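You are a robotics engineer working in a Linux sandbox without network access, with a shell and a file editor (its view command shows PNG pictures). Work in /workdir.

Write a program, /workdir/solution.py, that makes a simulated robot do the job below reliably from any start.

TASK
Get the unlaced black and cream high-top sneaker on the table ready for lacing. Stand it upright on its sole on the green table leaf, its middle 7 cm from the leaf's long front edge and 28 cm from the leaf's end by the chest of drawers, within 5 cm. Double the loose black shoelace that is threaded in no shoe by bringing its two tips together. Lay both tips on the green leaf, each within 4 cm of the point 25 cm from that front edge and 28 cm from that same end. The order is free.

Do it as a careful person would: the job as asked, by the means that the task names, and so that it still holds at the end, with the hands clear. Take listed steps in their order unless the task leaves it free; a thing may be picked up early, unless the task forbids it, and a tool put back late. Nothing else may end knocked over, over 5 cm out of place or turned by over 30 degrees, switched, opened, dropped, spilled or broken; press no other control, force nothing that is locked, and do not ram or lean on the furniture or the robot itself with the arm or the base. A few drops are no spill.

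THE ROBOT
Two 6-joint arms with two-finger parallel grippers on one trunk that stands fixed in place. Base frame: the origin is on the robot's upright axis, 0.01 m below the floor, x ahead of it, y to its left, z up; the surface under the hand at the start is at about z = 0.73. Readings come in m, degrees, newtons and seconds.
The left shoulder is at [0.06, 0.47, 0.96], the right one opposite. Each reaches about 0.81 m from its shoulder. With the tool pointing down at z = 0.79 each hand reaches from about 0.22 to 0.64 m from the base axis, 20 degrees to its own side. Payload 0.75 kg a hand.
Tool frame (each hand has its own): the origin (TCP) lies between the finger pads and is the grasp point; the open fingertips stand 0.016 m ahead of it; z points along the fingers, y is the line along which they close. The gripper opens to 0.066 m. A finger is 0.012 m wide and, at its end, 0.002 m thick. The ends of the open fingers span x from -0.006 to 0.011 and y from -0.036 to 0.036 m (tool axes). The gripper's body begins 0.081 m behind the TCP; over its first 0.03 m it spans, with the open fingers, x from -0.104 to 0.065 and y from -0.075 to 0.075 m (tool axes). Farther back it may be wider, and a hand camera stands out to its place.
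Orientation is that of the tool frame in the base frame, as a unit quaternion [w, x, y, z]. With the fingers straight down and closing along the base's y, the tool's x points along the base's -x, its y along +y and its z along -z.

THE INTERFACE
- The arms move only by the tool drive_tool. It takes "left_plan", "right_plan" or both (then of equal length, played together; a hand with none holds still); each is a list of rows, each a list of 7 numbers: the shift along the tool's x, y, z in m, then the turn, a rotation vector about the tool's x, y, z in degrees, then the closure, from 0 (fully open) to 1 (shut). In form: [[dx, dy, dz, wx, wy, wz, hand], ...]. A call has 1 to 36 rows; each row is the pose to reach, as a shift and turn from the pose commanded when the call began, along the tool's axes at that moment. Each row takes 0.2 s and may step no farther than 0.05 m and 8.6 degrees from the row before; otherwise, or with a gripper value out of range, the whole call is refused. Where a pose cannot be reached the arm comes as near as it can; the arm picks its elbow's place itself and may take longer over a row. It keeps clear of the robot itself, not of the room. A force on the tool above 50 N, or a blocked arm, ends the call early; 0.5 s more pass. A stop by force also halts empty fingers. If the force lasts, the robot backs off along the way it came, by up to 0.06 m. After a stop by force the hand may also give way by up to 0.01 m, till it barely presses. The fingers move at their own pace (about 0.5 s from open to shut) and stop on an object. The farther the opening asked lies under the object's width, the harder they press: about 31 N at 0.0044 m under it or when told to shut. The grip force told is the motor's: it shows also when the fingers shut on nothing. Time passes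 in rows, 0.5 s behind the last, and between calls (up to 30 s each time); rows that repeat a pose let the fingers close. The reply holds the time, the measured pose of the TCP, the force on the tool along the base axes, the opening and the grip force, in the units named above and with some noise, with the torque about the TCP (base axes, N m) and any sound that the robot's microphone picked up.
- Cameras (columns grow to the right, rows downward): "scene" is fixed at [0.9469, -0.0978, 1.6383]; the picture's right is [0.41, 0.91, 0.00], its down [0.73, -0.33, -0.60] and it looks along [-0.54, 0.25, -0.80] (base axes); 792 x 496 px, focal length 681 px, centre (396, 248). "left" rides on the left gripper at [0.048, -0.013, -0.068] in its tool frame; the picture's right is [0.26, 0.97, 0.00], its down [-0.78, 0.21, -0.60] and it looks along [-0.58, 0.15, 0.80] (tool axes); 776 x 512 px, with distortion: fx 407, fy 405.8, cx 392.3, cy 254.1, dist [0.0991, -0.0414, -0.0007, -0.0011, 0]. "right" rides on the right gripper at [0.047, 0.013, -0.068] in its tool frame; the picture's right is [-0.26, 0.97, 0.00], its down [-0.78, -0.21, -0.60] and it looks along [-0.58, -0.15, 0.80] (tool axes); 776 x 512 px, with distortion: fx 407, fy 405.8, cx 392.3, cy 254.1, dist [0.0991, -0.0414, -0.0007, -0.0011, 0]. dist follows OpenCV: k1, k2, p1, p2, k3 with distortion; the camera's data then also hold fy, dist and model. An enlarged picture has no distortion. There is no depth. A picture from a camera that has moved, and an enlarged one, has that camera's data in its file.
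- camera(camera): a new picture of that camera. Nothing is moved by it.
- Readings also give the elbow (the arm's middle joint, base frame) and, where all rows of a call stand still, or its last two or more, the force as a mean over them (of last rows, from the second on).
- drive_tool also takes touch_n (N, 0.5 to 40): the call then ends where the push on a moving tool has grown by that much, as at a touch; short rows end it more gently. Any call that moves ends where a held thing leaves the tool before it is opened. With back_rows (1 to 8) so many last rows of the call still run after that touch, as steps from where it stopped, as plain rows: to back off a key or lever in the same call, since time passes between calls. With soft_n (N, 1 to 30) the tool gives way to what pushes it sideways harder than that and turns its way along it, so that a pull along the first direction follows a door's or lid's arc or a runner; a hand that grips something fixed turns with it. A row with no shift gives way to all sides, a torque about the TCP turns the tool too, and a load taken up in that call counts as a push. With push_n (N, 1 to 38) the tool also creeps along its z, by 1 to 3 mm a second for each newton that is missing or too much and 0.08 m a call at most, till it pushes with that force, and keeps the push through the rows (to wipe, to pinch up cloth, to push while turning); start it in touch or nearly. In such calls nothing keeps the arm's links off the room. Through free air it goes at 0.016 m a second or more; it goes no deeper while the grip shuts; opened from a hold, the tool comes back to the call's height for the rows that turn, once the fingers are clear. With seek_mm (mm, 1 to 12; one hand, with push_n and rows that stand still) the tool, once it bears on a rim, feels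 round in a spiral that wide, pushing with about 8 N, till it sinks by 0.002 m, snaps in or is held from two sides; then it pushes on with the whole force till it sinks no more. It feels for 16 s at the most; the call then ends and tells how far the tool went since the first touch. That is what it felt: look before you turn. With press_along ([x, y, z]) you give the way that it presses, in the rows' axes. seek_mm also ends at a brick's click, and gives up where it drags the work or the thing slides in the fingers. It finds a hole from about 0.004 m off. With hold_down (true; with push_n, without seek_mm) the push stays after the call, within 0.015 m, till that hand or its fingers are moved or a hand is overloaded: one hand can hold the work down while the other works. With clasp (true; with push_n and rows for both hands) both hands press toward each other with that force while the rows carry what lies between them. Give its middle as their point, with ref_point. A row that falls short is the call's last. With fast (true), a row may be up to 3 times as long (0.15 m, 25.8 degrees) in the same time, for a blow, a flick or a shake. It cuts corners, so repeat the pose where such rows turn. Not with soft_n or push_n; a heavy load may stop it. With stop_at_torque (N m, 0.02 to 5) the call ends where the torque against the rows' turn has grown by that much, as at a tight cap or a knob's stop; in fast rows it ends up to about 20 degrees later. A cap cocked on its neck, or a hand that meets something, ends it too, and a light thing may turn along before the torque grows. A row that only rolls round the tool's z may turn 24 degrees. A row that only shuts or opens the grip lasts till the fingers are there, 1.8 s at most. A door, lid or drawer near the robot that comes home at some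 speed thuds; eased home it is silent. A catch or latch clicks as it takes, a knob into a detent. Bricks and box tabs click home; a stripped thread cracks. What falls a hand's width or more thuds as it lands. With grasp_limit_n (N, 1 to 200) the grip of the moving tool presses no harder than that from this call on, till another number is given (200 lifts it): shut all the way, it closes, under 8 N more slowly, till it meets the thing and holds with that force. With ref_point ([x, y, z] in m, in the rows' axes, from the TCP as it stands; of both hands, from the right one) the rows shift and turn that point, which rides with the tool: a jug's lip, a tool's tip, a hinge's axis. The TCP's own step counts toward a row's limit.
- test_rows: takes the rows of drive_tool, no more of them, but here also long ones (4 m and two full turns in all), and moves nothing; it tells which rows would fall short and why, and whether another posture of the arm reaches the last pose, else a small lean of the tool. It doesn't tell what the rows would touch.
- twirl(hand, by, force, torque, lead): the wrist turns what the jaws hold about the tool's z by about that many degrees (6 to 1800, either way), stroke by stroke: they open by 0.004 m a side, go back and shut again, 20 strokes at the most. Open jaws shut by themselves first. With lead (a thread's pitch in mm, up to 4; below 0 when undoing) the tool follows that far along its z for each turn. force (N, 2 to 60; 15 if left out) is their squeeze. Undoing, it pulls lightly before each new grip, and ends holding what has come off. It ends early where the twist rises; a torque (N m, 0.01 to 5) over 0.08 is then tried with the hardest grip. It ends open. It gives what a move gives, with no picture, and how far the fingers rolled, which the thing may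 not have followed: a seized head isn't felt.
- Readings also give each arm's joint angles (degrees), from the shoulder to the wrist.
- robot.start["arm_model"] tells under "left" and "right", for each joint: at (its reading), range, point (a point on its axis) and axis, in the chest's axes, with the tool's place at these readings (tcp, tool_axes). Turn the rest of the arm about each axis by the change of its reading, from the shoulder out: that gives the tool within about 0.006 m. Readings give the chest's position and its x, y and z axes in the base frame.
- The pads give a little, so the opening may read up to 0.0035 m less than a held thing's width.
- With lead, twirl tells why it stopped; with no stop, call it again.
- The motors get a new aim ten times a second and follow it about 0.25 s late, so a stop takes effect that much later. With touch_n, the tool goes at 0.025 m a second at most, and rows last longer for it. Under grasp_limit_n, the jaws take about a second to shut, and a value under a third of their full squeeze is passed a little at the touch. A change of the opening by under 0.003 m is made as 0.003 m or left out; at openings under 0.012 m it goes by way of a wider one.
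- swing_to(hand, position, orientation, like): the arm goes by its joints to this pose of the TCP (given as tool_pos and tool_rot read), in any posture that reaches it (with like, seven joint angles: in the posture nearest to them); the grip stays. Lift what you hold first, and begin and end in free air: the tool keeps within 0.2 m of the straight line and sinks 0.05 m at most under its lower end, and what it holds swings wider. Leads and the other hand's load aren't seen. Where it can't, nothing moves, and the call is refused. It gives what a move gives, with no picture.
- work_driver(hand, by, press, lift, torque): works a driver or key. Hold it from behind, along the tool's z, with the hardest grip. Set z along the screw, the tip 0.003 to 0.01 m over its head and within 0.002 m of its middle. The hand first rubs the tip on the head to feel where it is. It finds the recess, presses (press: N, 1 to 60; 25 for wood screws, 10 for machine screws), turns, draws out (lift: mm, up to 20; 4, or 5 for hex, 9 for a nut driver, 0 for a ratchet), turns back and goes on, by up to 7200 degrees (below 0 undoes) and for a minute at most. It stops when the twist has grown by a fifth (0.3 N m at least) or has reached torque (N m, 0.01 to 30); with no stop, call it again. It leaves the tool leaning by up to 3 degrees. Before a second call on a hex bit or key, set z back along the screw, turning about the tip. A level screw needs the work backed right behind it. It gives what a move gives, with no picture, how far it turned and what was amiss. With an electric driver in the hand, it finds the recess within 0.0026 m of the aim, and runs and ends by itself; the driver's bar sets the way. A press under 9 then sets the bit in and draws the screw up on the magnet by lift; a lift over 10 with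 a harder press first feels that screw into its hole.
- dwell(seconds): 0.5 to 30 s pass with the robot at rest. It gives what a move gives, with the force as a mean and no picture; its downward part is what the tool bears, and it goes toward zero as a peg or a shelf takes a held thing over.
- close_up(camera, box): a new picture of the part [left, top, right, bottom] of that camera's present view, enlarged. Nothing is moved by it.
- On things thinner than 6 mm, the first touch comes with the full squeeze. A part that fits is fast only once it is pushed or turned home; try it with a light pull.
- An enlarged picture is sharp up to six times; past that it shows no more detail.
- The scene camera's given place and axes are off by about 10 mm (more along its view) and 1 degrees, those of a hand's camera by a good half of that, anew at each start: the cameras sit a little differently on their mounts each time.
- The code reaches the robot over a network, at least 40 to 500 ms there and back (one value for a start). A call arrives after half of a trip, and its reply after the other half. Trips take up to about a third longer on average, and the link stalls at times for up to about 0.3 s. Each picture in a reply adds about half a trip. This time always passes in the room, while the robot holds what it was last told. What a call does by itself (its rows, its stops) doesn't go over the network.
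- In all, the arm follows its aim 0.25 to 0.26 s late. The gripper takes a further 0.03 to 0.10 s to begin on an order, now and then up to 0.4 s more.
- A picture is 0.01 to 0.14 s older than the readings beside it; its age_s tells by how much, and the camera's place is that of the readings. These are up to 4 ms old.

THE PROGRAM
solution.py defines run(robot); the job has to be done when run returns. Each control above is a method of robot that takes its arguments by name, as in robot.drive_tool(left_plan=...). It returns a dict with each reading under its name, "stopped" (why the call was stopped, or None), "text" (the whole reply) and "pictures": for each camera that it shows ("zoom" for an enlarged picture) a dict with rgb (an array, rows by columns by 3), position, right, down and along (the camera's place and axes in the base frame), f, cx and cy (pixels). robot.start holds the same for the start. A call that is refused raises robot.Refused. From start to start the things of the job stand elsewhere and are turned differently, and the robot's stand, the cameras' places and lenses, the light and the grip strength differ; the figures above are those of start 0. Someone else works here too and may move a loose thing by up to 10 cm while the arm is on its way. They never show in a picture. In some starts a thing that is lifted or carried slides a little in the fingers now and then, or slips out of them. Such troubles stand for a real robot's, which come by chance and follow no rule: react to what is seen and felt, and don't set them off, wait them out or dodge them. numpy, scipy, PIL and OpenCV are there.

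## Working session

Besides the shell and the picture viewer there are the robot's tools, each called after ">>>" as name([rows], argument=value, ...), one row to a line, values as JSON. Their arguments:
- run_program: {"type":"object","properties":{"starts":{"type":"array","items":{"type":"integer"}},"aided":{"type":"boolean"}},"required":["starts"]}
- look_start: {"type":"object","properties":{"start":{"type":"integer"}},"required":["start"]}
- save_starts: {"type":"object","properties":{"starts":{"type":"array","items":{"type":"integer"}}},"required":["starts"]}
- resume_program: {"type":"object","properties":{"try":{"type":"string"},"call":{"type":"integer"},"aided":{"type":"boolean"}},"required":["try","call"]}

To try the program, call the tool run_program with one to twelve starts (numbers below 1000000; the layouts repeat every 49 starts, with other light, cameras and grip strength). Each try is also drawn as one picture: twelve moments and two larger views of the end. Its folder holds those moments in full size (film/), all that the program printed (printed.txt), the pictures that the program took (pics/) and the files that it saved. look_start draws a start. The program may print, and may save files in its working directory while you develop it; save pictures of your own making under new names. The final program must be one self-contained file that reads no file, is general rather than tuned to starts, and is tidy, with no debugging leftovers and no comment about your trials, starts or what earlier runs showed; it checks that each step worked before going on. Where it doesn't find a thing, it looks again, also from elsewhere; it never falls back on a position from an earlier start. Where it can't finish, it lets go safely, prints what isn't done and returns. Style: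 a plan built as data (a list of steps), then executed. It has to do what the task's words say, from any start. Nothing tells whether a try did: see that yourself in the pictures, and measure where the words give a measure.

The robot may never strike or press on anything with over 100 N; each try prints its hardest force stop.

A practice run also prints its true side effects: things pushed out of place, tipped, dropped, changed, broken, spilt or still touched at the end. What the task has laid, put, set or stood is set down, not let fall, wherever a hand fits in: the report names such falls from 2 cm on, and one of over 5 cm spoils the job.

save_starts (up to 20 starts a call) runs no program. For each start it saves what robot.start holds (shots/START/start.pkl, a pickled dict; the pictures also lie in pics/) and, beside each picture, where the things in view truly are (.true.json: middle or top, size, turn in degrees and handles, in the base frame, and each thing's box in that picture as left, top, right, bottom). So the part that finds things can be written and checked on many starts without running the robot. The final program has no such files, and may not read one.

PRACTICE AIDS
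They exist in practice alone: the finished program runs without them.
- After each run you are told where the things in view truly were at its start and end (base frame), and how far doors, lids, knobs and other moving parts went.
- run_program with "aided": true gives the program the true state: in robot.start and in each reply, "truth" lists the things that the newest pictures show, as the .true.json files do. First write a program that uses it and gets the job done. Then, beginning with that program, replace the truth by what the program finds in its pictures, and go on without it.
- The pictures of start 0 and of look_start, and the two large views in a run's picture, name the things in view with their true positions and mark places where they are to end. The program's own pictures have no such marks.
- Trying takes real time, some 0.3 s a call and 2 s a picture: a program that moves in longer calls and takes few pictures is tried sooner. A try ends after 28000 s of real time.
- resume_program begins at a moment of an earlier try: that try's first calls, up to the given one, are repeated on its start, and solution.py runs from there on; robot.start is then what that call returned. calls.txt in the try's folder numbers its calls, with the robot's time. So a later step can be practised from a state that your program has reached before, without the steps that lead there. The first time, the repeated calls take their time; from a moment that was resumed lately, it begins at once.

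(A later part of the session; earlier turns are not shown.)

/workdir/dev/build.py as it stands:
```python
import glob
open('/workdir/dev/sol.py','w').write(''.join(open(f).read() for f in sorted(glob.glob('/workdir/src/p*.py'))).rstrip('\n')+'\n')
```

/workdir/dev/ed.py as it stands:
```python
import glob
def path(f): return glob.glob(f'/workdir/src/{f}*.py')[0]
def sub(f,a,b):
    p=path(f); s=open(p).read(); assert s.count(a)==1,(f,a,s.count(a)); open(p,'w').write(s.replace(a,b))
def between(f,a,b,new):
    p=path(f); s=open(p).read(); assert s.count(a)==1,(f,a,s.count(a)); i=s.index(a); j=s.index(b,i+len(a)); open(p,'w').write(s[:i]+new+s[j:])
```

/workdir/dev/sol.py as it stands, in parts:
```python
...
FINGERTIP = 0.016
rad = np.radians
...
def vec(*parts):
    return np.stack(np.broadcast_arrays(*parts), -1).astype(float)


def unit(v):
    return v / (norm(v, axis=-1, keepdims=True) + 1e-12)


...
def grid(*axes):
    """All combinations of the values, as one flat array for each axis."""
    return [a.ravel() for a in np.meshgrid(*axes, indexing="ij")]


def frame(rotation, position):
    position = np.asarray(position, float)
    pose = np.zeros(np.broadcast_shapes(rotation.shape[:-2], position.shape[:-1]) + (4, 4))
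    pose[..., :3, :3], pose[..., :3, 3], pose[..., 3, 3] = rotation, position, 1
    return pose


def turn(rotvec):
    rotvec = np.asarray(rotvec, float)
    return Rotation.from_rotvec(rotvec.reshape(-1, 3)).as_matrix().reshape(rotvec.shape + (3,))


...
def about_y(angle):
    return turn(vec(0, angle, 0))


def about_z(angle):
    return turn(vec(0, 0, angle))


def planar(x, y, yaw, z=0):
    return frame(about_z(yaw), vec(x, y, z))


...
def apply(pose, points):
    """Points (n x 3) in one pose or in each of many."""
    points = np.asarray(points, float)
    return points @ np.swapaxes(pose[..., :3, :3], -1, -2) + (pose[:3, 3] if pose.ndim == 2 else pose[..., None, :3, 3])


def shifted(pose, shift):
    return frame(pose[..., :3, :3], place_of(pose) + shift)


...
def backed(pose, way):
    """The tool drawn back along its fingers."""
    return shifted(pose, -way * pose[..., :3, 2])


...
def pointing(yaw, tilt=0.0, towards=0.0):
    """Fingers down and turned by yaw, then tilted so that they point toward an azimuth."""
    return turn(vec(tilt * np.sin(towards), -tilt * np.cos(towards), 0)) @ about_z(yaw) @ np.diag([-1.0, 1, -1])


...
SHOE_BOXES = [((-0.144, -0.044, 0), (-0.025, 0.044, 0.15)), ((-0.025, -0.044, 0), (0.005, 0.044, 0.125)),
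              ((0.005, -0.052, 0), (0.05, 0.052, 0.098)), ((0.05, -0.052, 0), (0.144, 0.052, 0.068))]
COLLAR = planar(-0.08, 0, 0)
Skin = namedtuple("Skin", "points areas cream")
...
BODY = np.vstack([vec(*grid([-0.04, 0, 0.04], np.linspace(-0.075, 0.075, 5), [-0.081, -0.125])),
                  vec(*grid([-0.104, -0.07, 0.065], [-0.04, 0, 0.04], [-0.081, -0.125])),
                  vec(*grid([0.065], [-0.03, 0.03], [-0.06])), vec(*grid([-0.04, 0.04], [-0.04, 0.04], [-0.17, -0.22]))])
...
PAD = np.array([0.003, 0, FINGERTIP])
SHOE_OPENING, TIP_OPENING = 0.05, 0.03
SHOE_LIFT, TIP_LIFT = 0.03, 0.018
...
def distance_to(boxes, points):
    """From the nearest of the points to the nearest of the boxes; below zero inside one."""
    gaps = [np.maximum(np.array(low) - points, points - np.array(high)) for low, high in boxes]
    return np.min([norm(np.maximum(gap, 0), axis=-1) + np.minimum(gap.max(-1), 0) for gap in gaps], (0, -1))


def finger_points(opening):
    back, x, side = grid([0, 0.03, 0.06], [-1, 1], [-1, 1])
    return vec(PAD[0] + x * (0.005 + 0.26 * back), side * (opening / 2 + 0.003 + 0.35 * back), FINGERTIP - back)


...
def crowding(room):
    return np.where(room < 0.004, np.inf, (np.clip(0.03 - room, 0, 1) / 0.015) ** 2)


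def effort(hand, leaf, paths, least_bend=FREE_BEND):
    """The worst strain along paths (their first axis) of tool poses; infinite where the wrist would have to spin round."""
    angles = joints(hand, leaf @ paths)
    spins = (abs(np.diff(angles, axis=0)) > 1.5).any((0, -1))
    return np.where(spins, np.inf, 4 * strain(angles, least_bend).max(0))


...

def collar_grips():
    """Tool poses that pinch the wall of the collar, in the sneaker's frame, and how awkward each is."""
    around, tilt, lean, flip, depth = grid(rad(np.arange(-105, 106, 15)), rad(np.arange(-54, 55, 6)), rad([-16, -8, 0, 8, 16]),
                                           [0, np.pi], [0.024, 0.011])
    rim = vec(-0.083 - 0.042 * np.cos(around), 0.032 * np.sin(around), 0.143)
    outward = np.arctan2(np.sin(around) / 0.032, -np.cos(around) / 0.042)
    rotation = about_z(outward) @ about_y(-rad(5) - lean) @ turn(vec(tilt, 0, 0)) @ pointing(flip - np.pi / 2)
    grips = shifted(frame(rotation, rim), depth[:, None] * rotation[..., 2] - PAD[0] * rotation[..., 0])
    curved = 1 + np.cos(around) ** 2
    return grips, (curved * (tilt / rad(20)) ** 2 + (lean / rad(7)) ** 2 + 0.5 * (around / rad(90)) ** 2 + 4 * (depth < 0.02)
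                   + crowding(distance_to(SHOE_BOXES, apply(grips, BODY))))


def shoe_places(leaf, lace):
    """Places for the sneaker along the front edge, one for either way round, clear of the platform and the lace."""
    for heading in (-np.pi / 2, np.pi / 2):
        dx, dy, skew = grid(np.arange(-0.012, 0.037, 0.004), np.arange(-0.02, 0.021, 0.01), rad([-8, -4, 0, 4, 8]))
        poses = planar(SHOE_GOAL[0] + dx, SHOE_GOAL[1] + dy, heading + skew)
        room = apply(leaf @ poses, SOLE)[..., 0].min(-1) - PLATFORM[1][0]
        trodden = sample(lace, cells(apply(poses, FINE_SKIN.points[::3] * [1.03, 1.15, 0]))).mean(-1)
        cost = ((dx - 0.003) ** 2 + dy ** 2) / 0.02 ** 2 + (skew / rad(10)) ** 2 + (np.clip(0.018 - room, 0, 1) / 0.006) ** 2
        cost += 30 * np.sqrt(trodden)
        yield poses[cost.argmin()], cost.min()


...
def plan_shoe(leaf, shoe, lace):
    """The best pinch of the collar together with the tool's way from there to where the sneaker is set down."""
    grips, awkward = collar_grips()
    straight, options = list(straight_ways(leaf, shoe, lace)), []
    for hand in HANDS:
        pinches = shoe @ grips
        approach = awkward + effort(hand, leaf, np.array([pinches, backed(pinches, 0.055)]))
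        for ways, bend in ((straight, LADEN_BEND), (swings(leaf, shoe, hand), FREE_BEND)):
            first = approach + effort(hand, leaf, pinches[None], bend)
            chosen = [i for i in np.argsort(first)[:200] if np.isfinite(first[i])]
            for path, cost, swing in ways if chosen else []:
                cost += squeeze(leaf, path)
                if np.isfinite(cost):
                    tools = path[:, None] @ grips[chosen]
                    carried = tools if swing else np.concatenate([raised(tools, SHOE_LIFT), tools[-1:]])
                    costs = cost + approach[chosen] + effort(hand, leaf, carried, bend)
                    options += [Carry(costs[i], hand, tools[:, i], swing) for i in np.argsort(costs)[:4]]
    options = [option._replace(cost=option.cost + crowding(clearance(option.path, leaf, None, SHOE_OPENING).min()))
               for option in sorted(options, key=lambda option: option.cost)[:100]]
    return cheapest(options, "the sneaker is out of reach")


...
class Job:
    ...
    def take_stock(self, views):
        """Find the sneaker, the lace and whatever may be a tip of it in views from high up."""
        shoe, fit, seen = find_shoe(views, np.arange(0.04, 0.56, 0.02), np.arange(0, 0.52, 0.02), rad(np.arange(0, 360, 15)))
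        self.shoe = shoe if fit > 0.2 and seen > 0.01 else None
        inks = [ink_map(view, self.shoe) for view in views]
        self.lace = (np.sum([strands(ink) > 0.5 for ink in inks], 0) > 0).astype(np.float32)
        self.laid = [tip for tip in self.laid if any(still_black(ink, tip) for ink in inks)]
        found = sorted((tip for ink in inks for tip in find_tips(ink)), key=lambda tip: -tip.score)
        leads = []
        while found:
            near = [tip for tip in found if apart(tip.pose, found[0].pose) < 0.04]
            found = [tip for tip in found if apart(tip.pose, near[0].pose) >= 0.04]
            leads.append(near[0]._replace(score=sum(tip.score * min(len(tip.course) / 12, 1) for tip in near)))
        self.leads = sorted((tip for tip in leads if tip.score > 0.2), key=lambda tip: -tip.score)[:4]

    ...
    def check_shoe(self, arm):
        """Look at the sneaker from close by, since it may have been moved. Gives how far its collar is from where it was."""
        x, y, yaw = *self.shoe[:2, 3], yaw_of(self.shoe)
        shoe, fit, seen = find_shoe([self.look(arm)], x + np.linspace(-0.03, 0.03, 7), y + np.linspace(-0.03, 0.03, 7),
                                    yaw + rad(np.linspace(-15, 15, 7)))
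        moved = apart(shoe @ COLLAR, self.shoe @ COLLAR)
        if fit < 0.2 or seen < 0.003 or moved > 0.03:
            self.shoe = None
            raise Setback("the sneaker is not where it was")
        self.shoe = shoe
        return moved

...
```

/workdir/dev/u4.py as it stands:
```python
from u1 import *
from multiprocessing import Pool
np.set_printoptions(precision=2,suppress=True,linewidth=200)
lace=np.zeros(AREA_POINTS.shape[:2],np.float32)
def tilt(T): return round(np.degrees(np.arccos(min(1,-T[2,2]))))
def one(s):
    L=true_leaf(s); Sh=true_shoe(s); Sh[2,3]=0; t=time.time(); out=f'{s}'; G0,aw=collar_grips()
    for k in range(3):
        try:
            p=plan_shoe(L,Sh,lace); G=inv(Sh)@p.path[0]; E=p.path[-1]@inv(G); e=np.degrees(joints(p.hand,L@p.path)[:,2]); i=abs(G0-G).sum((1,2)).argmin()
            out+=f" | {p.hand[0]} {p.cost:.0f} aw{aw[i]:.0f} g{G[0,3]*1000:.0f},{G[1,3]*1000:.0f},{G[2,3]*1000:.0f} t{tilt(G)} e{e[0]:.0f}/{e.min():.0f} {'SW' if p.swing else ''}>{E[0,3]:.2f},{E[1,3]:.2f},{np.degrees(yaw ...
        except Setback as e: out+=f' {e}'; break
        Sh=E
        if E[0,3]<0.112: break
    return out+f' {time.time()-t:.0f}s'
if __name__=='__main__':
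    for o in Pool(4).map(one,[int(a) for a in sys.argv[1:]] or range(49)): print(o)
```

View /workdir/dev/out/a.png

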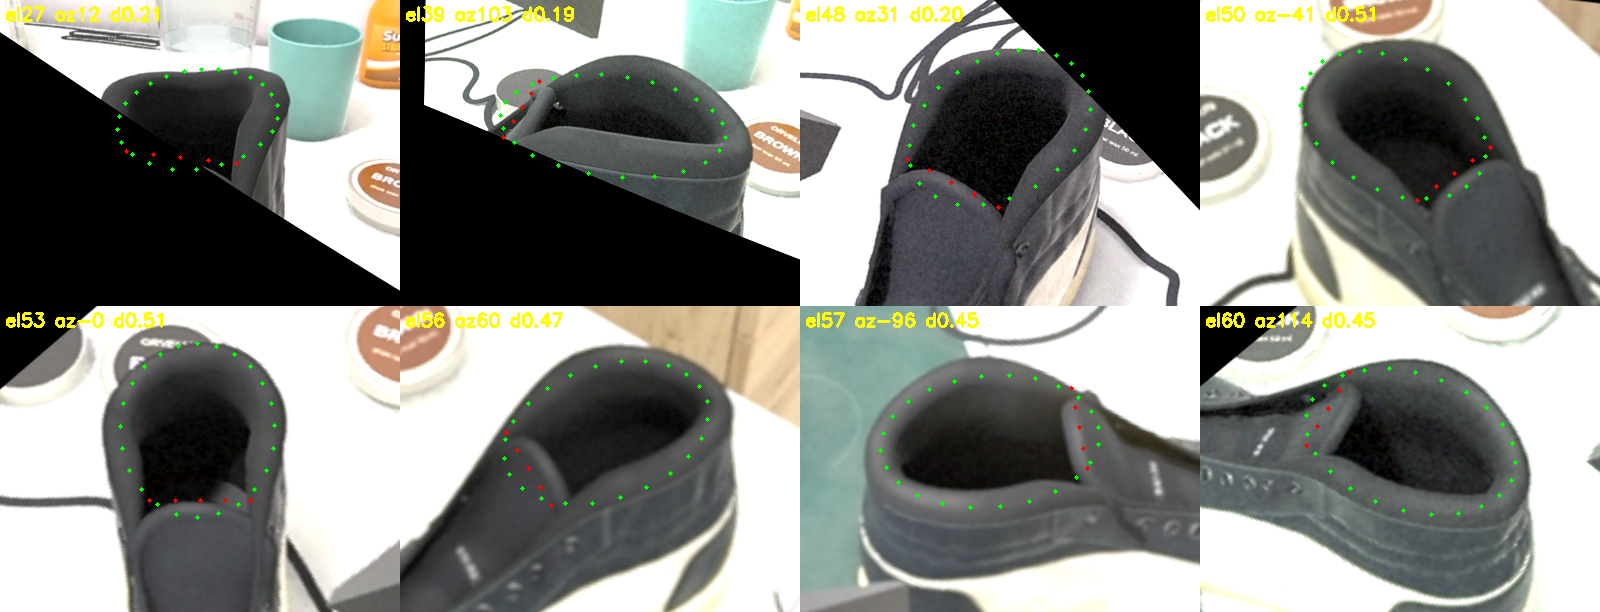

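```bash
cd /workdir/dev; python3 - <<'E'
from ed import *
between('p4','def collar_grips','def shoe_places','''def rim_room(points):
    """From the nearest of the points (sneaker's frame) to the collar's wall."""
    plain = (points[..., :2] - COLLAR[:2, 3]) / RIM
    beside = (norm(plain, axis=-1) - 1) / norm(unit(plain) / RIM, axis=-1)
    return np.hypot(beside, np.maximum(points[..., 2] - 0.136, 0)).min(-1) - 0.008


def collar_grips():
    """Tool poses that pinch the wall of the collar, in the sneaker's frame, and how awkward each is."""
    around, tilt, lean, flip, depth = grid(rad(np.arange(-105, 106, 15)), rad(np.arange(-54, 55, 6)), rad([-16, -8, 0, 8, 16]),
                                           [0, np.pi], [0.026, 0.016])
    rim = apply(COLLAR, vec(-RIM[0] * np.cos(around), RIM[1] * np.sin(around), 0.139 + 0.009 * np.sin(around) ** 2))
    outward = np.arctan2(np.sin(around) / RIM[1], -np.cos(around) / RIM[0])
    rotation = about_z(outward) @ about_y(-rad(5) - lean) @ turn(vec(tilt, 0, 0)) @ pointing(flip - np.pi / 2)
    grips = shifted(frame(rotation, rim), depth[:, None] * rotation[..., 2] - PAD[0] * rotation[..., 0])
    tight = np.clip(0.008 - rim_room(apply(grips, finger_points(SHOE_OPENING, 13))), 0, 1)
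    return grips, ((tilt / rad(20)) ** 2 + (lean / rad(7)) ** 2 + 0.5 * (around / rad(90)) ** 2 + 3 * (depth < 0.02)
                   + (tight / 0.004) ** 2 + crowding(distance_to(SHOE_BOXES, apply(grips, BODY))))


''')
sub('p4','''def finger_points(opening):
    back, x, side = grid([0, 0.03, 0.06], [-1, 1], [-1, 1])
    return vec(PAD[0] + x * (0.005 + 0.26 * back), side * (opening / 2 + 0.003 + 0.35 * back), FINGERTIP - back)''','''def finger_points(opening, count=3):
    back, x, side = grid(np.linspace(0, 0.06, count), [-1, 1], [-1, 1])
    return vec(PAD[0] + x * (0.005 + 0.26 * back), side * (opening / 2 + 0.003 + 0.35 * back), FINGERTIP - back)''')
sub('p2','COLLAR = planar(-0.08, 0, 0)','COLLAR, RIM = planar(-0.08, -0.001, 0), np.array([0.044, 0.032])')
sub('p4','''        approach = awkward + effort(hand, leaf, np.array([pinches, backed(pinches, 0.055)]))
''','''        askance = np.arccos(-pinches[:, 2, :3] @ CAMERA_AXIS)
        approach = awkward + (askance / rad(52)) ** 4 + effort(hand, leaf, np.array([pinches, backed(pinches, 0.055)]))
''')
sub('p4','SHOE_OPENING, TIP_OPENING','CAMERA_AXIS = np.array([-0.59, 0, 0.8])\nSHOE_OPENING, TIP_OPENING')
sub('p6','fit > 0.2 and seen > 0.01','fit > 0.55 and seen > 0.05')
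sub('p6','''yaw + rad(np.linspace(-15, 15, 7)))''','''yaw + rad(np.linspace(-15, 15, 7)), self.shoe)''')
sub('p6','fit < 0.2 or seen < 0.003','fit < 0.6 or seen < 0.03')
E
python3 build.py; python3 - <<'E'
from sol import *
np.set_printoptions(precision=0,suppress=True,linewidth=200)
G,aw=collar_grips(); r=rim_room(apply(G,finger_points(SHOE_OPENING,13))).reshape(15,19,5,2,2)
print(r[7:,::2,2,0,0]*1000); print(aw.reshape(15,19,5,2,2)[7:,::2,2,:,0].min(-1))
E
OMP_NUM_THREADS=1 python3 u4.py 1 5 6 7 9 10 11 12 17 18 19 20 22 23 26 28 29 30 36 41 48
```

```text
[[-8. -8. -5.  2.  6.  6.  2. -5. -8. -8.]
 [-6. -6. -6. -2.  1.  2.  0. -7. -8. -8.]
 [-8. -7. -5. -4. -2. -0.  0. -7. -7. -8.]
 [-8. -7. -5. -2. -0.  1.  1. -5. -7. -7.]
 [-6. -5. -1.  1.  3.  4.  5. -1. -7. -7.]
 [-5. -1.  3.  5.  7.  9. 10.  4. -2. -7.]
 [-2.  2.  6.  9. 12. 12.  9.  6.  2. -2.]
 [-7. -2.  4. 10.  9.  7.  5.  3. -1. -5.]]
[[24. 20. 13.  3.  0.  0.  3. 13. 20. 24.]
 [21. 18. 15.  7.  3.  2.  5. 19. inf inf]
 [24. 19. 14. 10.  6.  4.  5. 19. 21. inf]
 [26. 21. 14.  7.  5.  4.  4. 14. inf inf]
 [22. 17.  9.  4.  2.  1.  2.  8. 21. inf]
 [21. 12.  5.  2.  0.  0.  1.  4. 13. inf]
 [17. 10.  4.  1.  1.  1.  1.  3.  8. inf]
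 [inf 14.  5.  1.  1.  1.  2.  5. 11. inf]]
1 | r 22 aw17 g-101,26,135 t49 e52/49 >0.07,0.28,90 by-85 1s
5 | l 19 aw12 g-98,-28,133 t37 e51/51 >0.08,0.28,-86 by87 2s
6 | r 17 aw10 g-100,-30,134 t42 e54/54 >0.09,0.28,-82 by13 1s
7 | r 27 aw9 g-88,-32,134 t42 e28/28 SW>0.20,0.30,-92 by20 | l 0 aw0 g-126,2,113 t5 e64/64 >0.07,0.28,-90 by2 2s
9 | l 10 aw8 g-76,-34,126 t42 e54/54 >0.07,0.28,-90 by-33 2s
10 | l 13 aw9 g-123,4,124 t30 e51/51 >0.08,0.28,-90 by9 1s
11 | r 40 aw16 g-90,29,135 t49 e22/22 SW>0.19,0.35,-160 by16 | l 1 aw0 g-92,-34,121 t8 e62/62 >0.07,0.28,-90 by70 1s
12 | l 14 aw10 g-104,-24,130 t26 e50/50 >0.07,0.28,-90 by38 1s
17 | l 25 aw8 g-84,32,126 t42 e31/31 SW>0.16,0.26,62 by-24 | r 0 aw0 g-126,-4,113 t5 e65/65 >0.07,0.28,90 by28 1s
18 | r 17 aw13 g-124,2,124 t30 e50/50 >0.07,0.28,90 by-35 1s
19 | l 29 aw10 g-100,28,134 t42 e27/27 SW>0.23,0.15,73 by-16 | r 0 aw0 g-126,2,113 t5 e64/64 >0.07,0.28,90 by17 2s
20 | l 26 aw8 g-84,-34,126 t42 e37/37 SW>0.17,0.18,122 by-20 | r 0 aw0 g-126,-4,113 t5 e68/68 >0.07,0.28,90 by-32 2s
22 | r 17 aw13 g-123,-8,124 t36 e52/52 >0.07,0.28,90 by-15 1s
23 | r 9 aw8 g-76,32,126 t42 e57/57 >0.07,0.28,90 by37 1s
26 | r 14 aw8 g-90,-28,124 t32 e53/53 >0.09,0.28,86 by173 1s
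28 | r 14 aw9 g-125,-6,124 t30 e51/51 >0.08,0.28,90 by-13 1s
29 | l 27 aw10 g-100,28,134 t42 e30/30 SW>0.27,0.21,65 by-16 | r 0 aw0 g-126,2,113 t5 e67/67 >0.07,0.28,90 by25 2s
30 | r 22 aw6 g-81,31,125 t36 e36/36 SW>0.21,0.32,-137 by12 | l 1 aw1 g-94,-34,121 t13 e61/61 >0.07,0.28,-90 by47 1s
36 | r 29 aw12 g-78,31,134 t48 e34/34 SW>0.18,0.35,-133 by16 | l 1 aw0 g-92,-34,121 t8 e68/68 >0.07,0.28,-90 by43 1s
41 | r 13 aw9 g-123,-6,124 t30 e52/52 >0.09,0.28,86 by-7 1s
48 | r 17 aw13 g-101,27,134 t48 e51/51 >0.07,0.28,90 by-84 1s
```

```bash
cd /workdir/dev; cat > rep.py <<'E'
import sys,glob,re
for d in sorted(sum([glob.glob(f'/workdir/runs/{a}*/') for a in sys.argv[1:]],[]),key=lambda d:(d.split('/')[-2][:3],int(d.split('start')[-1][:-1]))):
    out=d.split('/')[-2].replace('_start',':')
    for l in open(d+'diag.txt'):
        t,l=l.strip().split('] ',1); l=l.strip(); w=l.split()
        if w[0]=='plan_shoe': out+=f" |{w[1][0]}{float(w[2]):.0f} t{w[4]}"
        elif w[0]=='peek' and len(w)>3: m=re.match(r'\((.*),(.*),(.*)\|(.*)\)t(.*)',w[2]); out+=f" {w[1][0]}[{m[4]} t{m[5]} {w[3][:3]}]"
        elif w[0]=='PRINT' and w[1]!='Done.': out+=' !'+t.split()[0][1:]+l.split(':',1)[1][:34]+('..'+l[-22:] if 'stopped' in l else '')
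        elif w[0]=='grip' and float(w[2])<0.006: out+=f' g{float(w[2])*1000:.1f}'
        elif w[0]=='END': out+=' END '+t.split()[1]+' '+re.sub(r' real.*','',l[9:])
    print(out)
E
```

```text
(no output)
```

>>> run_program(starts=[1,5,6,10,12,18,20,22,28,30,41,48], aided=true)

```text
start 1: the program ran to its end; ended at 608 s after 268 calls; force stops 4, the hardest at 50 N; side effects: none; picture: runs/021_start1/film.png
truly, at the start (base frame, m): high-top sneaker middle [0.56, -0.091, 0.792], turned 172.0 degrees; table front leaf top [0.407, 0.32, 0.717], turned -93.0 degrees; lace tip middle [0.468, 0.153, 0.718], turned -178.0 degrees; lace tip middle [0.43, -0.234, 0.718], turned 157.0 degrees; left-foot high-top tongue middle [0.556, -0.091, 0.805], turned to -0.6 degrees (shut -14.0, open 5.0); shoelace middle [0.694, 0.045, 0.718]; brass wire brush middle [0.691, 0.308, 0.721], turned 5.0 degrees; brass wire brush middle [0.689, 0.326, 0.73], turned 8.0 degrees; steel wire brush middle [0.692, 0.342, 0.721], turned 7.0 degrees; scrubbing brush middle [0.69, 0.369, 0.734], turned 6.0 degrees
truly, at the end (base frame, m): high-top sneaker middle [0.523, -0.086, 0.792], turned 152.0 degrees; table front leaf top [0.407, 0.32, 0.717], turned -93.0 degrees; lace tip middle [0.468, 0.153, 0.718], turned -178.0 degrees; lace tip middle [0.43, -0.234, 0.718], turned 156.0 degrees
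truly, parts that move: left-foot high-top tongue turns from -14 (shut) to 5 (open) degrees: -0.6 at the start, -2.7 to -0.6 on the way, -2.2 at the end
stand the sneaker at its place: the right hand was stopped: 
stand the sneaker at its place: the right hand was stopped: 
stand the sneaker at its place: the right hand was stopped: 
stand the sneaker at its place: the right hand was stopped: 
stand the sneaker at its place: the right hand was stopped: 
stand the sneaker at its place: the right hand was stopped: 
stand the sneaker at its place: the right hand was stopped: 
stand the sneaker at its place: the right hand was stopped: 
Not done: stand the sneaker at its place; lay one lace tip a

start 5: the program ran to its end; ended at 391 s after 180 calls; force stops 0; side effects: none; picture: runs/021_start5/film.png
truly, at the start (base frame, m): high-top sneaker middle [0.459, 0.001, 0.787], turned -176.0 degrees; table front leaf top [0.33, 0.351, 0.711], turned -93.0 degrees; lace tip middle [0.383, 0.214, 0.713], turned 97.0 degrees; lace tip middle [0.381, -0.185, 0.713], turned 106.0 degrees; left-foot high-top tongue middle [0.455, 0.001, 0.8], turned to -0.6 degrees (shut -14.0, open 5.0); brass wire brush middle [0.612, 0.356, 0.725], turned 8.0 degrees; brass wire brush middle [0.614, 0.338, 0.716], turned 5.0 degrees; shoelace middle [0.623, 0.076, 0.713]; steel wire brush middle [0.615, 0.372, 0.716], turned 7.0 degrees; scrubbing brush middle [0.613, 0.398, 0.729], turned 6.0 degrees; toothbrush middle [0.593, 0.446, 0.75], turned 7.0 degrees; plastic tub middle [0.62, 0.483, 0.734], turned -89.0 degrees
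truly, at the end (base frame, m): high-top sneaker middle [0.25, 0.035, 0.787], turned -92.0 degrees; table front leaf top [0.33, 0.351, 0.711], turned -93.0 degrees; lace tip middle [0.412, 0.034, 0.713], turned -159.0 degrees; lace tip middle [0.427, 0.014, 0.713], turned 65.0 degrees
truly, parts that move: left-foot high-top tongue turns from -14 (shut) to 5 (open) degrees: -0.6 at the start, -0.9 to -0.6 on the way, -0.9 at the end
Done.

start 6: the program ran to its end; ended at 230 s after 134 calls; force stops 0; side effects: none; picture: runs/021_start6/film.png
truly, at the start (base frame, m): high-top sneaker middle [0.544, -0.109, 0.796], turned -99.0 degrees; table front leaf top [0.318, 0.322, 0.721], turned -94.0 degrees; lace tip middle [0.453, 0.211, 0.722], turned 119.0 degrees; lace tip middle [0.375, -0.174, 0.722], turned 95.0 degrees; left-foot high-top tongue middle [0.543, -0.112, 0.809], turned to -0.6 degrees (shut -14.0, open 5.0); tin lid middle [0.707, -0.223, 0.735], turned -114.0 degrees; shoe wax tin middle [0.707, -0.223, 0.729], turned -114.0 degrees; tin lid middle [0.692, -0.085, 0.726], turned -94.0 degrees; shoelace middle [0.612, 0.068, 0.722]; shoe wax tin middle [0.702, -0.002, 0.729], turned -84.0 degrees; brass wire brush middle [0.599, 0.322, 0.734], turned 7.0 degrees; brass wire brush middle [0.602, 0.304, 0.725], turned 4.0 degrees; steel wire brush middle [0.603, 0.339, 0.725], turned 6.0 degrees; scrubbing brush middle [0.602, 0.365, 0.738], turned 5.0 degrees; brush pot middle [0.827, -0.146, 0.771], turned -94.0 degrees
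truly, at the end (base frame, m): high-top sneaker middle [0.221, -0.01, 0.796], turned 94.0 degrees; table front leaf top [0.318, 0.322, 0.721], turned -94.0 degrees; lace tip middle [0.391, 0.0, 0.722], turned -170.0 degrees; lace tip middle [0.4, -0.015, 0.722], turned 52.0 degrees
truly, parts that move: left-foot high-top tongue turns from -14 (shut) to 5 (open) degrees: -0.6 at the start, -3.7 to -0.6 on the way, -3.7 at the end; small spray bottle trigger turns from 0 (shut) to 20 (open) degrees: -0 at the start, -0 to -0 on the way, -0 at the end
Done.

start 10: the program ran to its end; ended at 306 s after 167 calls; force stops 0; side effects: none; picture: runs/021_start10/film.png
truly, at the start (base frame, m): high-top sneaker middle [0.521, -0.06, 0.789], turned -98.0 degrees; table front leaf top [0.311, 0.351, 0.713], turned -89.0 degrees; lace tip middle [0.421, 0.285, 0.715], turned -36.0 degrees; lace tip middle [0.38, -0.174, 0.715], turned -169.0 degrees; left-foot high-top tongue middle [0.52, -0.064, 0.802], turned to -0.6 degrees (shut -14.0, open 5.0); shoelace middle [0.611, 0.144, 0.715]; brass wire brush middle [0.595, 0.36, 0.718], turned 9.0 degrees; brass wire brush middle [0.591, 0.378, 0.727], turned 12.0 degrees; steel wire brush middle [0.593, 0.394, 0.718], turned 11.0 degrees; scrubbing brush middle [0.59, 0.42, 0.731], turned 10.0 degrees; toothbrush middle [0.566, 0.466, 0.752], turned 11.0 degrees; shoe wax tin middle [0.724, 0.064, 0.722], turned -79.0 degrees; tin lid middle [0.749, -0.155, 0.728], turned -109.0 degrees; shoe wax tin middle [0.749, -0.155, 0.722], turned -109.0 degrees
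truly, at the end (base frame, m): high-top sneaker middle [0.248, 0.04, 0.789], turned -92.0 degrees; table front leaf top [0.311, 0.351, 0.713], turned -89.0 degrees; lace tip middle [0.412, 0.039, 0.715], turned -37.0 degrees; lace tip middle [0.424, 0.032, 0.715], turned 100.0 degrees
truly, parts that move: left-foot high-top tongue turns from -14 (shut) to 5 (open) degrees: -0.6 at the start, -2.1 to -0.6 on the way, -2.1 at the end
Done.

start 12: the program ran to its end; ended at 242 s after 128 calls; force stops 0; side effects: none; picture: runs/021_start12/film.png
truly, at the start (base frame, m): high-top sneaker middle [0.518, 0.033, 0.804], turned -129.0 degrees; table front leaf top [0.373, 0.333, 0.728], turned -91.0 degrees; lace tip middle [0.475, -0.187, 0.73], turned 173.0 degrees; left-foot high-top tongue middle [0.515, 0.03, 0.817], turned to -0.6 degrees (shut -14.0, open 5.0); brass wire brush middle [0.654, 0.348, 0.742], turned 10.0 degrees; brass wire brush middle [0.657, 0.33, 0.733], turned 7.0 degrees; scrubbing brush middle [0.654, 0.391, 0.746], turned 8.0 degrees; steel wire brush middle [0.656, 0.364, 0.733], turned 9.0 degrees; toothbrush middle [0.632, 0.438, 0.767], turned 9.0 degrees; shoelace middle [0.664, 0.105, 0.73]; plastic tub middle [0.658, 0.475, 0.751], turned -87.0 degrees; plastic tub middle [0.84, 0.367, 0.751], turned -86.0 degrees; shoe wax tin middle [0.773, 0.029, 0.737], turned -81.0 degrees
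truly, at the end (base frame, m): high-top sneaker middle [0.322, 0.018, 0.804], turned -83.0 degrees; table front leaf top [0.373, 0.333, 0.728], turned -91.0 degrees; lace tip middle [0.474, 0.025, 0.73], turned 149.0 degrees; lace tip middle [0.467, 0.007, 0.73], turned 113.0 degrees
truly, parts that move: left-foot high-top tongue turns from -14 (shut) to 5 (open) degrees: -0.6 at the start, -1.5 to -0.6 on the way, -1.5 at the end
Done.

start 18: the program ran to its end; ended at 589 s after 273 calls; force stops 0; side effects: none; picture: runs/021_start18/film.png
truly, at the start (base frame, m): high-top sneaker middle [0.558, -0.047, 0.803], turned 120.0 degrees; table front leaf top [0.391, 0.273, 0.728], turned -95.0 degrees; lace tip middle [0.488, 0.167, 0.729], turned -171.0 degrees; lace tip middle [0.421, -0.208, 0.729], turned -149.0 degrees; left-foot high-top tongue middle [0.556, -0.044, 0.816], turned to -0.6 degrees (shut -14.0, open 5.0); shoelace middle [0.695, 0.01, 0.729]
truly, at the end (base frame, m): high-top sneaker middle [0.289, -0.043, 0.803], turned 82.0 degrees; table front leaf top [0.391, 0.273, 0.728], turned -95.0 degrees; lace tip middle [0.469, -0.045, 0.729], turned -127.0 degrees; lace tip middle [0.455, -0.062, 0.729], turned 146.0 degrees
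truly, parts that move: left-foot high-top tongue turns from -14 (shut) to 5 (open) degrees: -0.6 at the start, -3 to -0.6 on the way, -3 at the end
stand the sneaker at its place: a finger did not get into th
stand the sneaker at its place: the sneaker is not where it 
stand the sneaker at its place: a finger did not get into th
stand the sneaker at its place: a finger did not get into th
Done.

start 20: the program ran to its end; ended at 319 s after 164 calls; force stops 0; side effects: none; picture: runs/021_start20/film.png
truly, at the start (base frame, m): high-top sneaker middle [0.542, 0.073, 0.794], turned 145.0 degrees; table front leaf top [0.34, 0.346, 0.718], turned -87.0 degrees; lace tip middle [0.397, 0.194, 0.72], turned 111.0 degrees; lace tip middle [0.394, -0.203, 0.72], turned 82.0 degrees; left-foot high-top tongue middle [0.539, 0.075, 0.807], turned to -0.6 degrees (shut -14.0, open 5.0); shoelace middle [0.621, 0.079, 0.72]; brass wire brush middle [0.62, 0.378, 0.732], turned 13.0 degrees; brass wire brush middle [0.624, 0.36, 0.723], turned 11.0 degrees; steel wire brush middle [0.621, 0.394, 0.723], turned 12.0 degrees; scrubbing brush middle [0.617, 0.42, 0.736], turned 12.0 degrees
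truly, at the end (base frame, m): high-top sneaker middle [0.287, 0.02, 0.794], turned 91.0 degrees; table front leaf top [0.34, 0.346, 0.718], turned -87.0 degrees; lace tip middle [0.452, 0.045, 0.72], turned -152.0 degrees; lace tip middle [0.45, 0.034, 0.72], turned -15.0 degrees
truly, parts that move: left-foot high-top tongue turns from -14 (shut) to 5 (open) degrees: -0.6 at the start, -2.2 to 0.4 on the way, -1 at the end
Done.

start 22: the program ran to its end; ended at 1142 s after 464 calls; force stops 0; side effects: none; picture: runs/021_start22/film.png
truly, at the start (base frame, m): high-top sneaker middle [0.581, -0.01, 0.796], turned 105.0 degrees; table front leaf top [0.348, 0.346, 0.72], turned -90.0 degrees; lace tip middle [0.421, 0.248, 0.721], turned 100.0 degrees; lace tip middle [0.364, -0.224, 0.721], turned 47.0 degrees; left-foot high-top tongue middle [0.58, -0.007, 0.809], turned to -0.6 degrees (shut -14.0, open 5.0); brass wire brush middle [0.629, 0.365, 0.733], turned 10.0 degrees; brass wire brush middle [0.632, 0.347, 0.724], turned 8.0 degrees; steel wire brush middle [0.631, 0.381, 0.724], turned 9.0 degrees; scrubbing brush middle [0.628, 0.407, 0.737], turned 9.0 degrees; shoelace middle [0.633, 0.057, 0.722]; toothbrush middle [0.606, 0.454, 0.759], turned 9.0 degrees; plastic tub middle [0.632, 0.492, 0.742], turned -87.0 degrees; shoe wax tin middle [0.753, 0.048, 0.728], turned -80.0 degrees
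truly, at the end (base frame, m): high-top sneaker middle [0.276, 0.024, 0.796], turned 84.0 degrees; table front leaf top [0.348, 0.346, 0.72], turned -90.0 degrees; lace tip middle [0.452, 0.019, 0.723], turned -15.0 degrees
truly, parts that move: left-foot high-top tongue turns from -14 (shut) to 5 (open) degrees: -0.6 at the start, -2.8 to -0.6 on the way, -2.8 at the end
stand the sneaker at its place: a finger did not get into th
lay the other tip beside it: no further lace tip is to be se
lay the other tip beside it: no further lace tip is to be se
lay the other tip beside it: no further lace tip is to be se
lay the other tip beside it: no further lace tip is to be se
lay the other tip beside it: no further lace tip is to be se
lay the other tip beside it: no further lace tip is to be se
Not done: lay the other tip beside it; see that everything i

start 28: the program ran to its end; ended at 875 s after 454 calls; force stops 0; side effects: none; picture: runs/021_start28/film.png
truly, at the start (base frame, m): high-top sneaker middle [0.561, -0.023, 0.796], turned 108.0 degrees; table front leaf top [0.294, 0.339, 0.72], turned -85.0 degrees; lace tip middle [0.406, 0.227, 0.722], turned -43.0 degrees; lace tip middle [0.497, -0.179, 0.722], turned 11.0 degrees; left-foot high-top tongue middle [0.559, -0.019, 0.809], turned to -0.6 degrees (shut -14.0, open 5.0); shoelace middle [0.63, 0.147, 0.729]; tin lid middle [0.729, -0.002, 0.726], turned -85.0 degrees; tin lid middle [0.766, -0.136, 0.735], turned -105.0 degrees; shoe wax tin middle [0.766, -0.136, 0.729], turned -105.0 degrees
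truly, at the end (base frame, m): high-top sneaker middle [0.25, 0.024, 0.797], turned 94.0 degrees; table front leaf top [0.294, 0.339, 0.72], turned -85.0 degrees; lace tip middle [0.426, 0.044, 0.722], turned -31.0 degrees; lace tip middle [0.415, 0.015, 0.722], turned 70.0 degrees
truly, parts that move: left-foot high-top tongue turns from -14 (shut) to 5 (open) degrees: -0.6 at the start, -3.3 to -0.6 on the way, -3.3 at the end
stand the sneaker at its place: a finger did not get into th
Done.

start 30: the program ran to its end; ended at 552 s after 262 calls; force stops 2, the hardest at 50 N; side effects: none; picture: runs/021_start30/film.png
truly, at the start (base frame, m): high-top sneaker middle [0.494, -0.038, 0.804], turned -149.0 degrees; table front leaf top [0.336, 0.321, 0.728], turned -90.0 degrees; lace tip middle [0.402, 0.152, 0.729], turned -61.0 degrees; left-foot high-top tongue middle [0.491, -0.04, 0.817], turned to -0.6 degrees (shut -14.0, open 5.0); brass wire brush middle [0.617, 0.342, 0.741], turned 11.0 degrees; brass wire brush middle [0.621, 0.324, 0.732], turned 8.0 degrees; scrubbing brush middle [0.616, 0.385, 0.745], turned 9.0 degrees; steel wire brush middle [0.619, 0.359, 0.732], turned 10.0 degrees; shoelace middle [0.625, 0.068, 0.73]; toothbrush middle [0.593, 0.432, 0.767], turned 10.0 degrees; plastic tub middle [0.618, 0.469, 0.75], turned -86.0 degrees; tin lid middle [0.74, -0.057, 0.733], turned -90.0 degrees; tin lid middle [0.765, -0.194, 0.743], turned -110.0 degrees; shoe wax tin middle [0.765, -0.194, 0.736], turned -110.0 degrees
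truly, at the end (base frame, m): high-top sneaker middle [0.26, -0.005, 0.804], turned 87.0 degrees; table front leaf top [0.336, 0.321, 0.728], turned -90.0 degrees; lace tip middle [0.446, 0.016, 0.729], turned -37.0 degrees; lace tip middle [0.429, -0.007, 0.729], turned -134.0 degrees
truly, parts that move: left-foot high-top tongue turns from -14 (shut) to 5 (open) degrees: -0.6 at the start, -2.7 to -0.6 on the way, -2.2 at the end
stand the sneaker at its place: the right hand was stopped: 
stand the sneaker at its place: the right hand was stopped: 
stand the sneaker at its place: the right hand was stopped: 
Done.

start 41: the program ran to its end; ended at 357 s after 179 calls; force stops 0; side effects: none; picture: runs/021_start41/film.png
truly, at the start (base frame, m): high-top sneaker middle [0.533, 0.041, 0.801], turned 97.0 degrees; table front leaf top [0.285, 0.347, 0.726], turned -86.0 degrees; lace tip middle [0.332, 0.28, 0.727], turned -38.0 degrees; lace tip middle [0.468, -0.173, 0.727], turned 39.0 degrees; left-foot high-top tongue middle [0.533, 0.044, 0.814], turned to -0.6 degrees (shut -14.0, open 5.0); shoelace middle [0.613, 0.139, 0.727]; brass wire brush middle [0.569, 0.369, 0.73], turned 12.0 degrees; brass wire brush middle [0.564, 0.387, 0.739], turned 15.0 degrees; steel wire brush middle [0.565, 0.403, 0.73], turned 14.0 degrees; scrubbing brush middle [0.56, 0.429, 0.743], turned 13.0 degrees; toothbrush middle [0.534, 0.474, 0.764], turned 14.0 degrees; plastic tub middle [0.557, 0.514, 0.748], turned -82.0 degrees; shoe wax tin middle [0.711, 0.08, 0.734], turned -76.0 degrees
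truly, at the end (base frame, m): high-top sneaker middle [0.253, 0.019, 0.801], turned 88.0 degrees; table front leaf top [0.285, 0.347, 0.726], turned -86.0 degrees; lace tip middle [0.41, 0.054, 0.727], turned -21.0 degrees; lace tip middle [0.405, 0.023, 0.727], turned -68.0 degrees
truly, parts that move: left-foot high-top tongue turns from -14 (shut) to 5 (open) degrees: -0.6 at the start, -2.8 to -0.6 on the way, -2.8 at the end
stand the sneaker at its place: the right hand was stopped: 
Done.

start 48: the program ran to its end; ended at 586 s after 270 calls; force stops 6, the hardest at 50 N; side effects: none; picture: runs/021_start48/film.png
truly, at the start (base frame, m): high-top sneaker middle [0.512, -0.044, 0.794], turned 176.0 degrees; table front leaf top [0.348, 0.325, 0.718], turned -88.0 degrees; lace tip middle [0.51, 0.149, 0.72], turned 134.0 degrees; lace tip middle [0.507, -0.166, 0.72], turned -2.0 degrees; left-foot high-top tongue middle [0.508, -0.043, 0.807], turned to -0.6 degrees (shut -14.0, open 5.0); shoelace middle [0.683, 0.087, 0.72]; brass wire brush middle [0.632, 0.339, 0.723], turned 10.0 degrees; brass wire brush middle [0.628, 0.357, 0.732], turned 13.0 degrees; steel wire brush middle [0.629, 0.373, 0.723], turned 12.0 degrees; scrubbing brush middle [0.625, 0.399, 0.736], turned 11.0 degrees; toothbrush middle [0.601, 0.445, 0.757], turned 12.0 degrees; shoe wax tin middle [0.765, 0.045, 0.727], turned -78.0 degrees
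truly, at the end (base frame, m): high-top sneaker middle [0.493, -0.007, 0.794], turned 145.0 degrees; table front leaf top [0.348, 0.325, 0.718], turned -88.0 degrees; lace tip middle [0.51, 0.148, 0.72], turned 133.0 degrees; lace tip middle [0.507, -0.166, 0.72], turned -2.0 degrees
truly, parts that move: left-foot high-top tongue turns from -14 (shut) to 5 (open) degrees: -0.6 at the start, -3.2 to 0.3 on the way, -2.2 at the end; small spray bottle trigger turns from 0 (shut) to 20 (open) degrees: -0 at the start, -0 to -0 on the way, -0 at the end
stand the sneaker at its place: the right hand was stopped: 
stand the sneaker at its place: the right hand was stopped: 
stand the sneaker at its place: the right hand was stopped: 
stand the sneaker at its place: the right hand was stopped: 
stand the sneaker at its place: the right hand was stopped: 
stand the sneaker at its place: the right hand was stopped: 
stand the sneaker at its place: the right hand was stopped: 
stand the sneaker at its place: the right hand was stopped: 
Not done: stand the sneaker at its place; lay one lace tip a
```

```bash
cd /workdir/dev; python3 rep.py 021
```

```text
021:1 |r18 t43 p[175 t0 o22] !28 the right hand was stopped: stopp..): the force on the to |r21 t49 p[171 t2 o21] !60 the right hand was stopped: stopp..): the arm was blocked |r18 t43 p[173 t0 o21] !92 the right hand was stopped: stopp..): the force on the to |r14 t42 p[172 t0 o19] !123 the right hand was stopped: stopp..): the arm was blocked |r13 t37 p[167 t1 o19] !154 the right hand was stopped: stopp..): the force on the to |r13 t37 p[163 t1 o19] !185 the right hand was stopped: stopp..): the arm was blocked |r16 t37 p[161 t0 o21] !216 the right hand was stopped: stopp..): the arm was blocked |r13 t42 p[159 t0 o20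] !249 the right hand was stopped: stopp..): the force on the to !259 stand the sneaker at its place; l END 608s (287,198,75|155)t0 tips (220,434,1|-175) (202,45,1|159)
021:5 |l18 t37 p[-174 t2 o20] c[-88 t2 o20] g1.7 g1.7 END 390s (87,278,76|-89)t0 tips (248,285,2|-156) (265,266,2|68)
021:6 |r16 t42 p[-87 t1 o17] c[97 t5 o15] g1.7 g1.5 END 230s (76,260,75|98)t0 tips (245,281,1|-166) (255,267,1|56)
021:10 |l12 t30 p[-99 t1 o29] c[-76 t9 o23] |l0 t5 p[-76 t2 o25] c[-91 t1 o25] g2.0 g2.0 END 306s (82,288,76|-93)t0 tips (246,284,2|-38) (257,277,2|99)
021:12 |l14 t26 p[-131 t0 o20] c[-86 t10 o16] g1.8 g1.8 END 242s (105,282,76|-82)t0 tips (256,291,2|150) (250,273,2|114)
021:18 |r19 t36 !26 a finger did not get into the sne |r19 t36 !47 the sneaker is not where it was |r19 t36 !70 a finger did not get into the sne |r19 t36 !98 a finger did not get into the sne |r16 t30 p[122 t1 o34] c[77 t21 o19] |r0 t5 p[54 t0 o27] c[86 t2 o26] g1.9 g1.9 END 589s (76,274,75|87)t0 tips (255,288,1|-122) (243,269,1|151)
021:20 |l26 t42 p[156 t0 o15] f[157 t0 o15] f[137 t1 o14] |r0 t5 p[138 t1 o29] c[87 t0 o24] g1.8 g2.2 END 319s (80,275,76|88)t0 tips (246,291,2|-155) (244,280,2|-18)
021:22 |r18 t36 !27 a finger did not get into the sne |r26 t26 p[93 t2 o18] f[100 t12 o12] f[120 t15 o12] |l2 t19 p[112 t2 o13] c[85 t5 o13] g1.6 g1.6 g1.9 !255 no further lace tip is to be seen !296 no further lace tip is to be seen !337 no further lace tip is to be seen !374 no further lace tip is to be seen !420 no further lace tip is to be seen !456 no further lace tip is to be seen !458 lay the other tip beside it; see  END 1142s (78,276,76|84)t0 tips (247,274,1|-172) (254,270,3|-15)
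021:28 |r13 t30 !27 a finger did not get into the sne |r8 t24 p[95 t1 o35] c[76 t9 o22] |r1 t5 p[54 t1 o26] c[86 t2 o26] g1.9 g1.7 g1.9 |r0 t5 p[90 t1 o27] c[87 t2 o26] g2.0 g1.8 g1.8 |r4 t5 p[59 t1 o26] c[88 t2 o26] END 874s (79,288,77|89)t2 tips (256,292,2|-36) (242,264,2|65)
021:30 |r17 t43 p[-155 t0 o19] !31 the right hand was stopped: stopp..): the force on the to |r21 t49 p[-169 t1 o19] !67 the right hand was stopped: stopp..): the force on the to |r21 t49 p[-175 t1 o19] !99 the right hand was stopped: stopp..): the arm was blocked |l23 t36 p[-164 t1 o17] f[-164 t0 o17] f[-175 t2 o17] |r2 t13 p[-173 t2 o12] c[88 t1 o14] g1.8 g1.6 END 551s (74,272,76|87)t0 tips (260,292,1|-37) (243,270,1|-134)
021:41 |r13 t30 p[95 t1 o29] !35 the right hand was stopped: stopp..): the held thing left |r2 t8 p[60 t0 o24] c[84 t1 o23] g1.8 g1.8 END 357s (95,273,75|84)t0 tips (254,296,1|-25) (247,266,1|-72)
021:48 |r18 t48 p[169 t2 o20] !28 the right hand was stopped: stopp..): the force on the to |r18 t48 p[167 t1 o20] !60 the right hand was stopped: stopp..): the force on the to |r19 t43 p[164 t1 o21] !92 the right hand was stopped: stopp..): the force on the to |r18 t43 p[161 t1 o21] !124 the right hand was stopped: stopp..): the force on the to |r17 t43 p[157 t3 o20] !158 the right hand was stopped: stopp..): the force on the to |r15 t37 p[153 t0 o21] !190 the right hand was stopped: stopp..): the force on the to |r15 t37 p[148 t1 o21] !222 the right hand was stopped: stopp..): the arm was blocked |r16 t32 p[147 t1 o22] !253 the right hand was stopped: stopp..): the arm was blocked !261 stand the sneaker at its place; l END 586s (283,261,76|143)t0 tips (306,415,2|131) (292,101,2|-4)
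```

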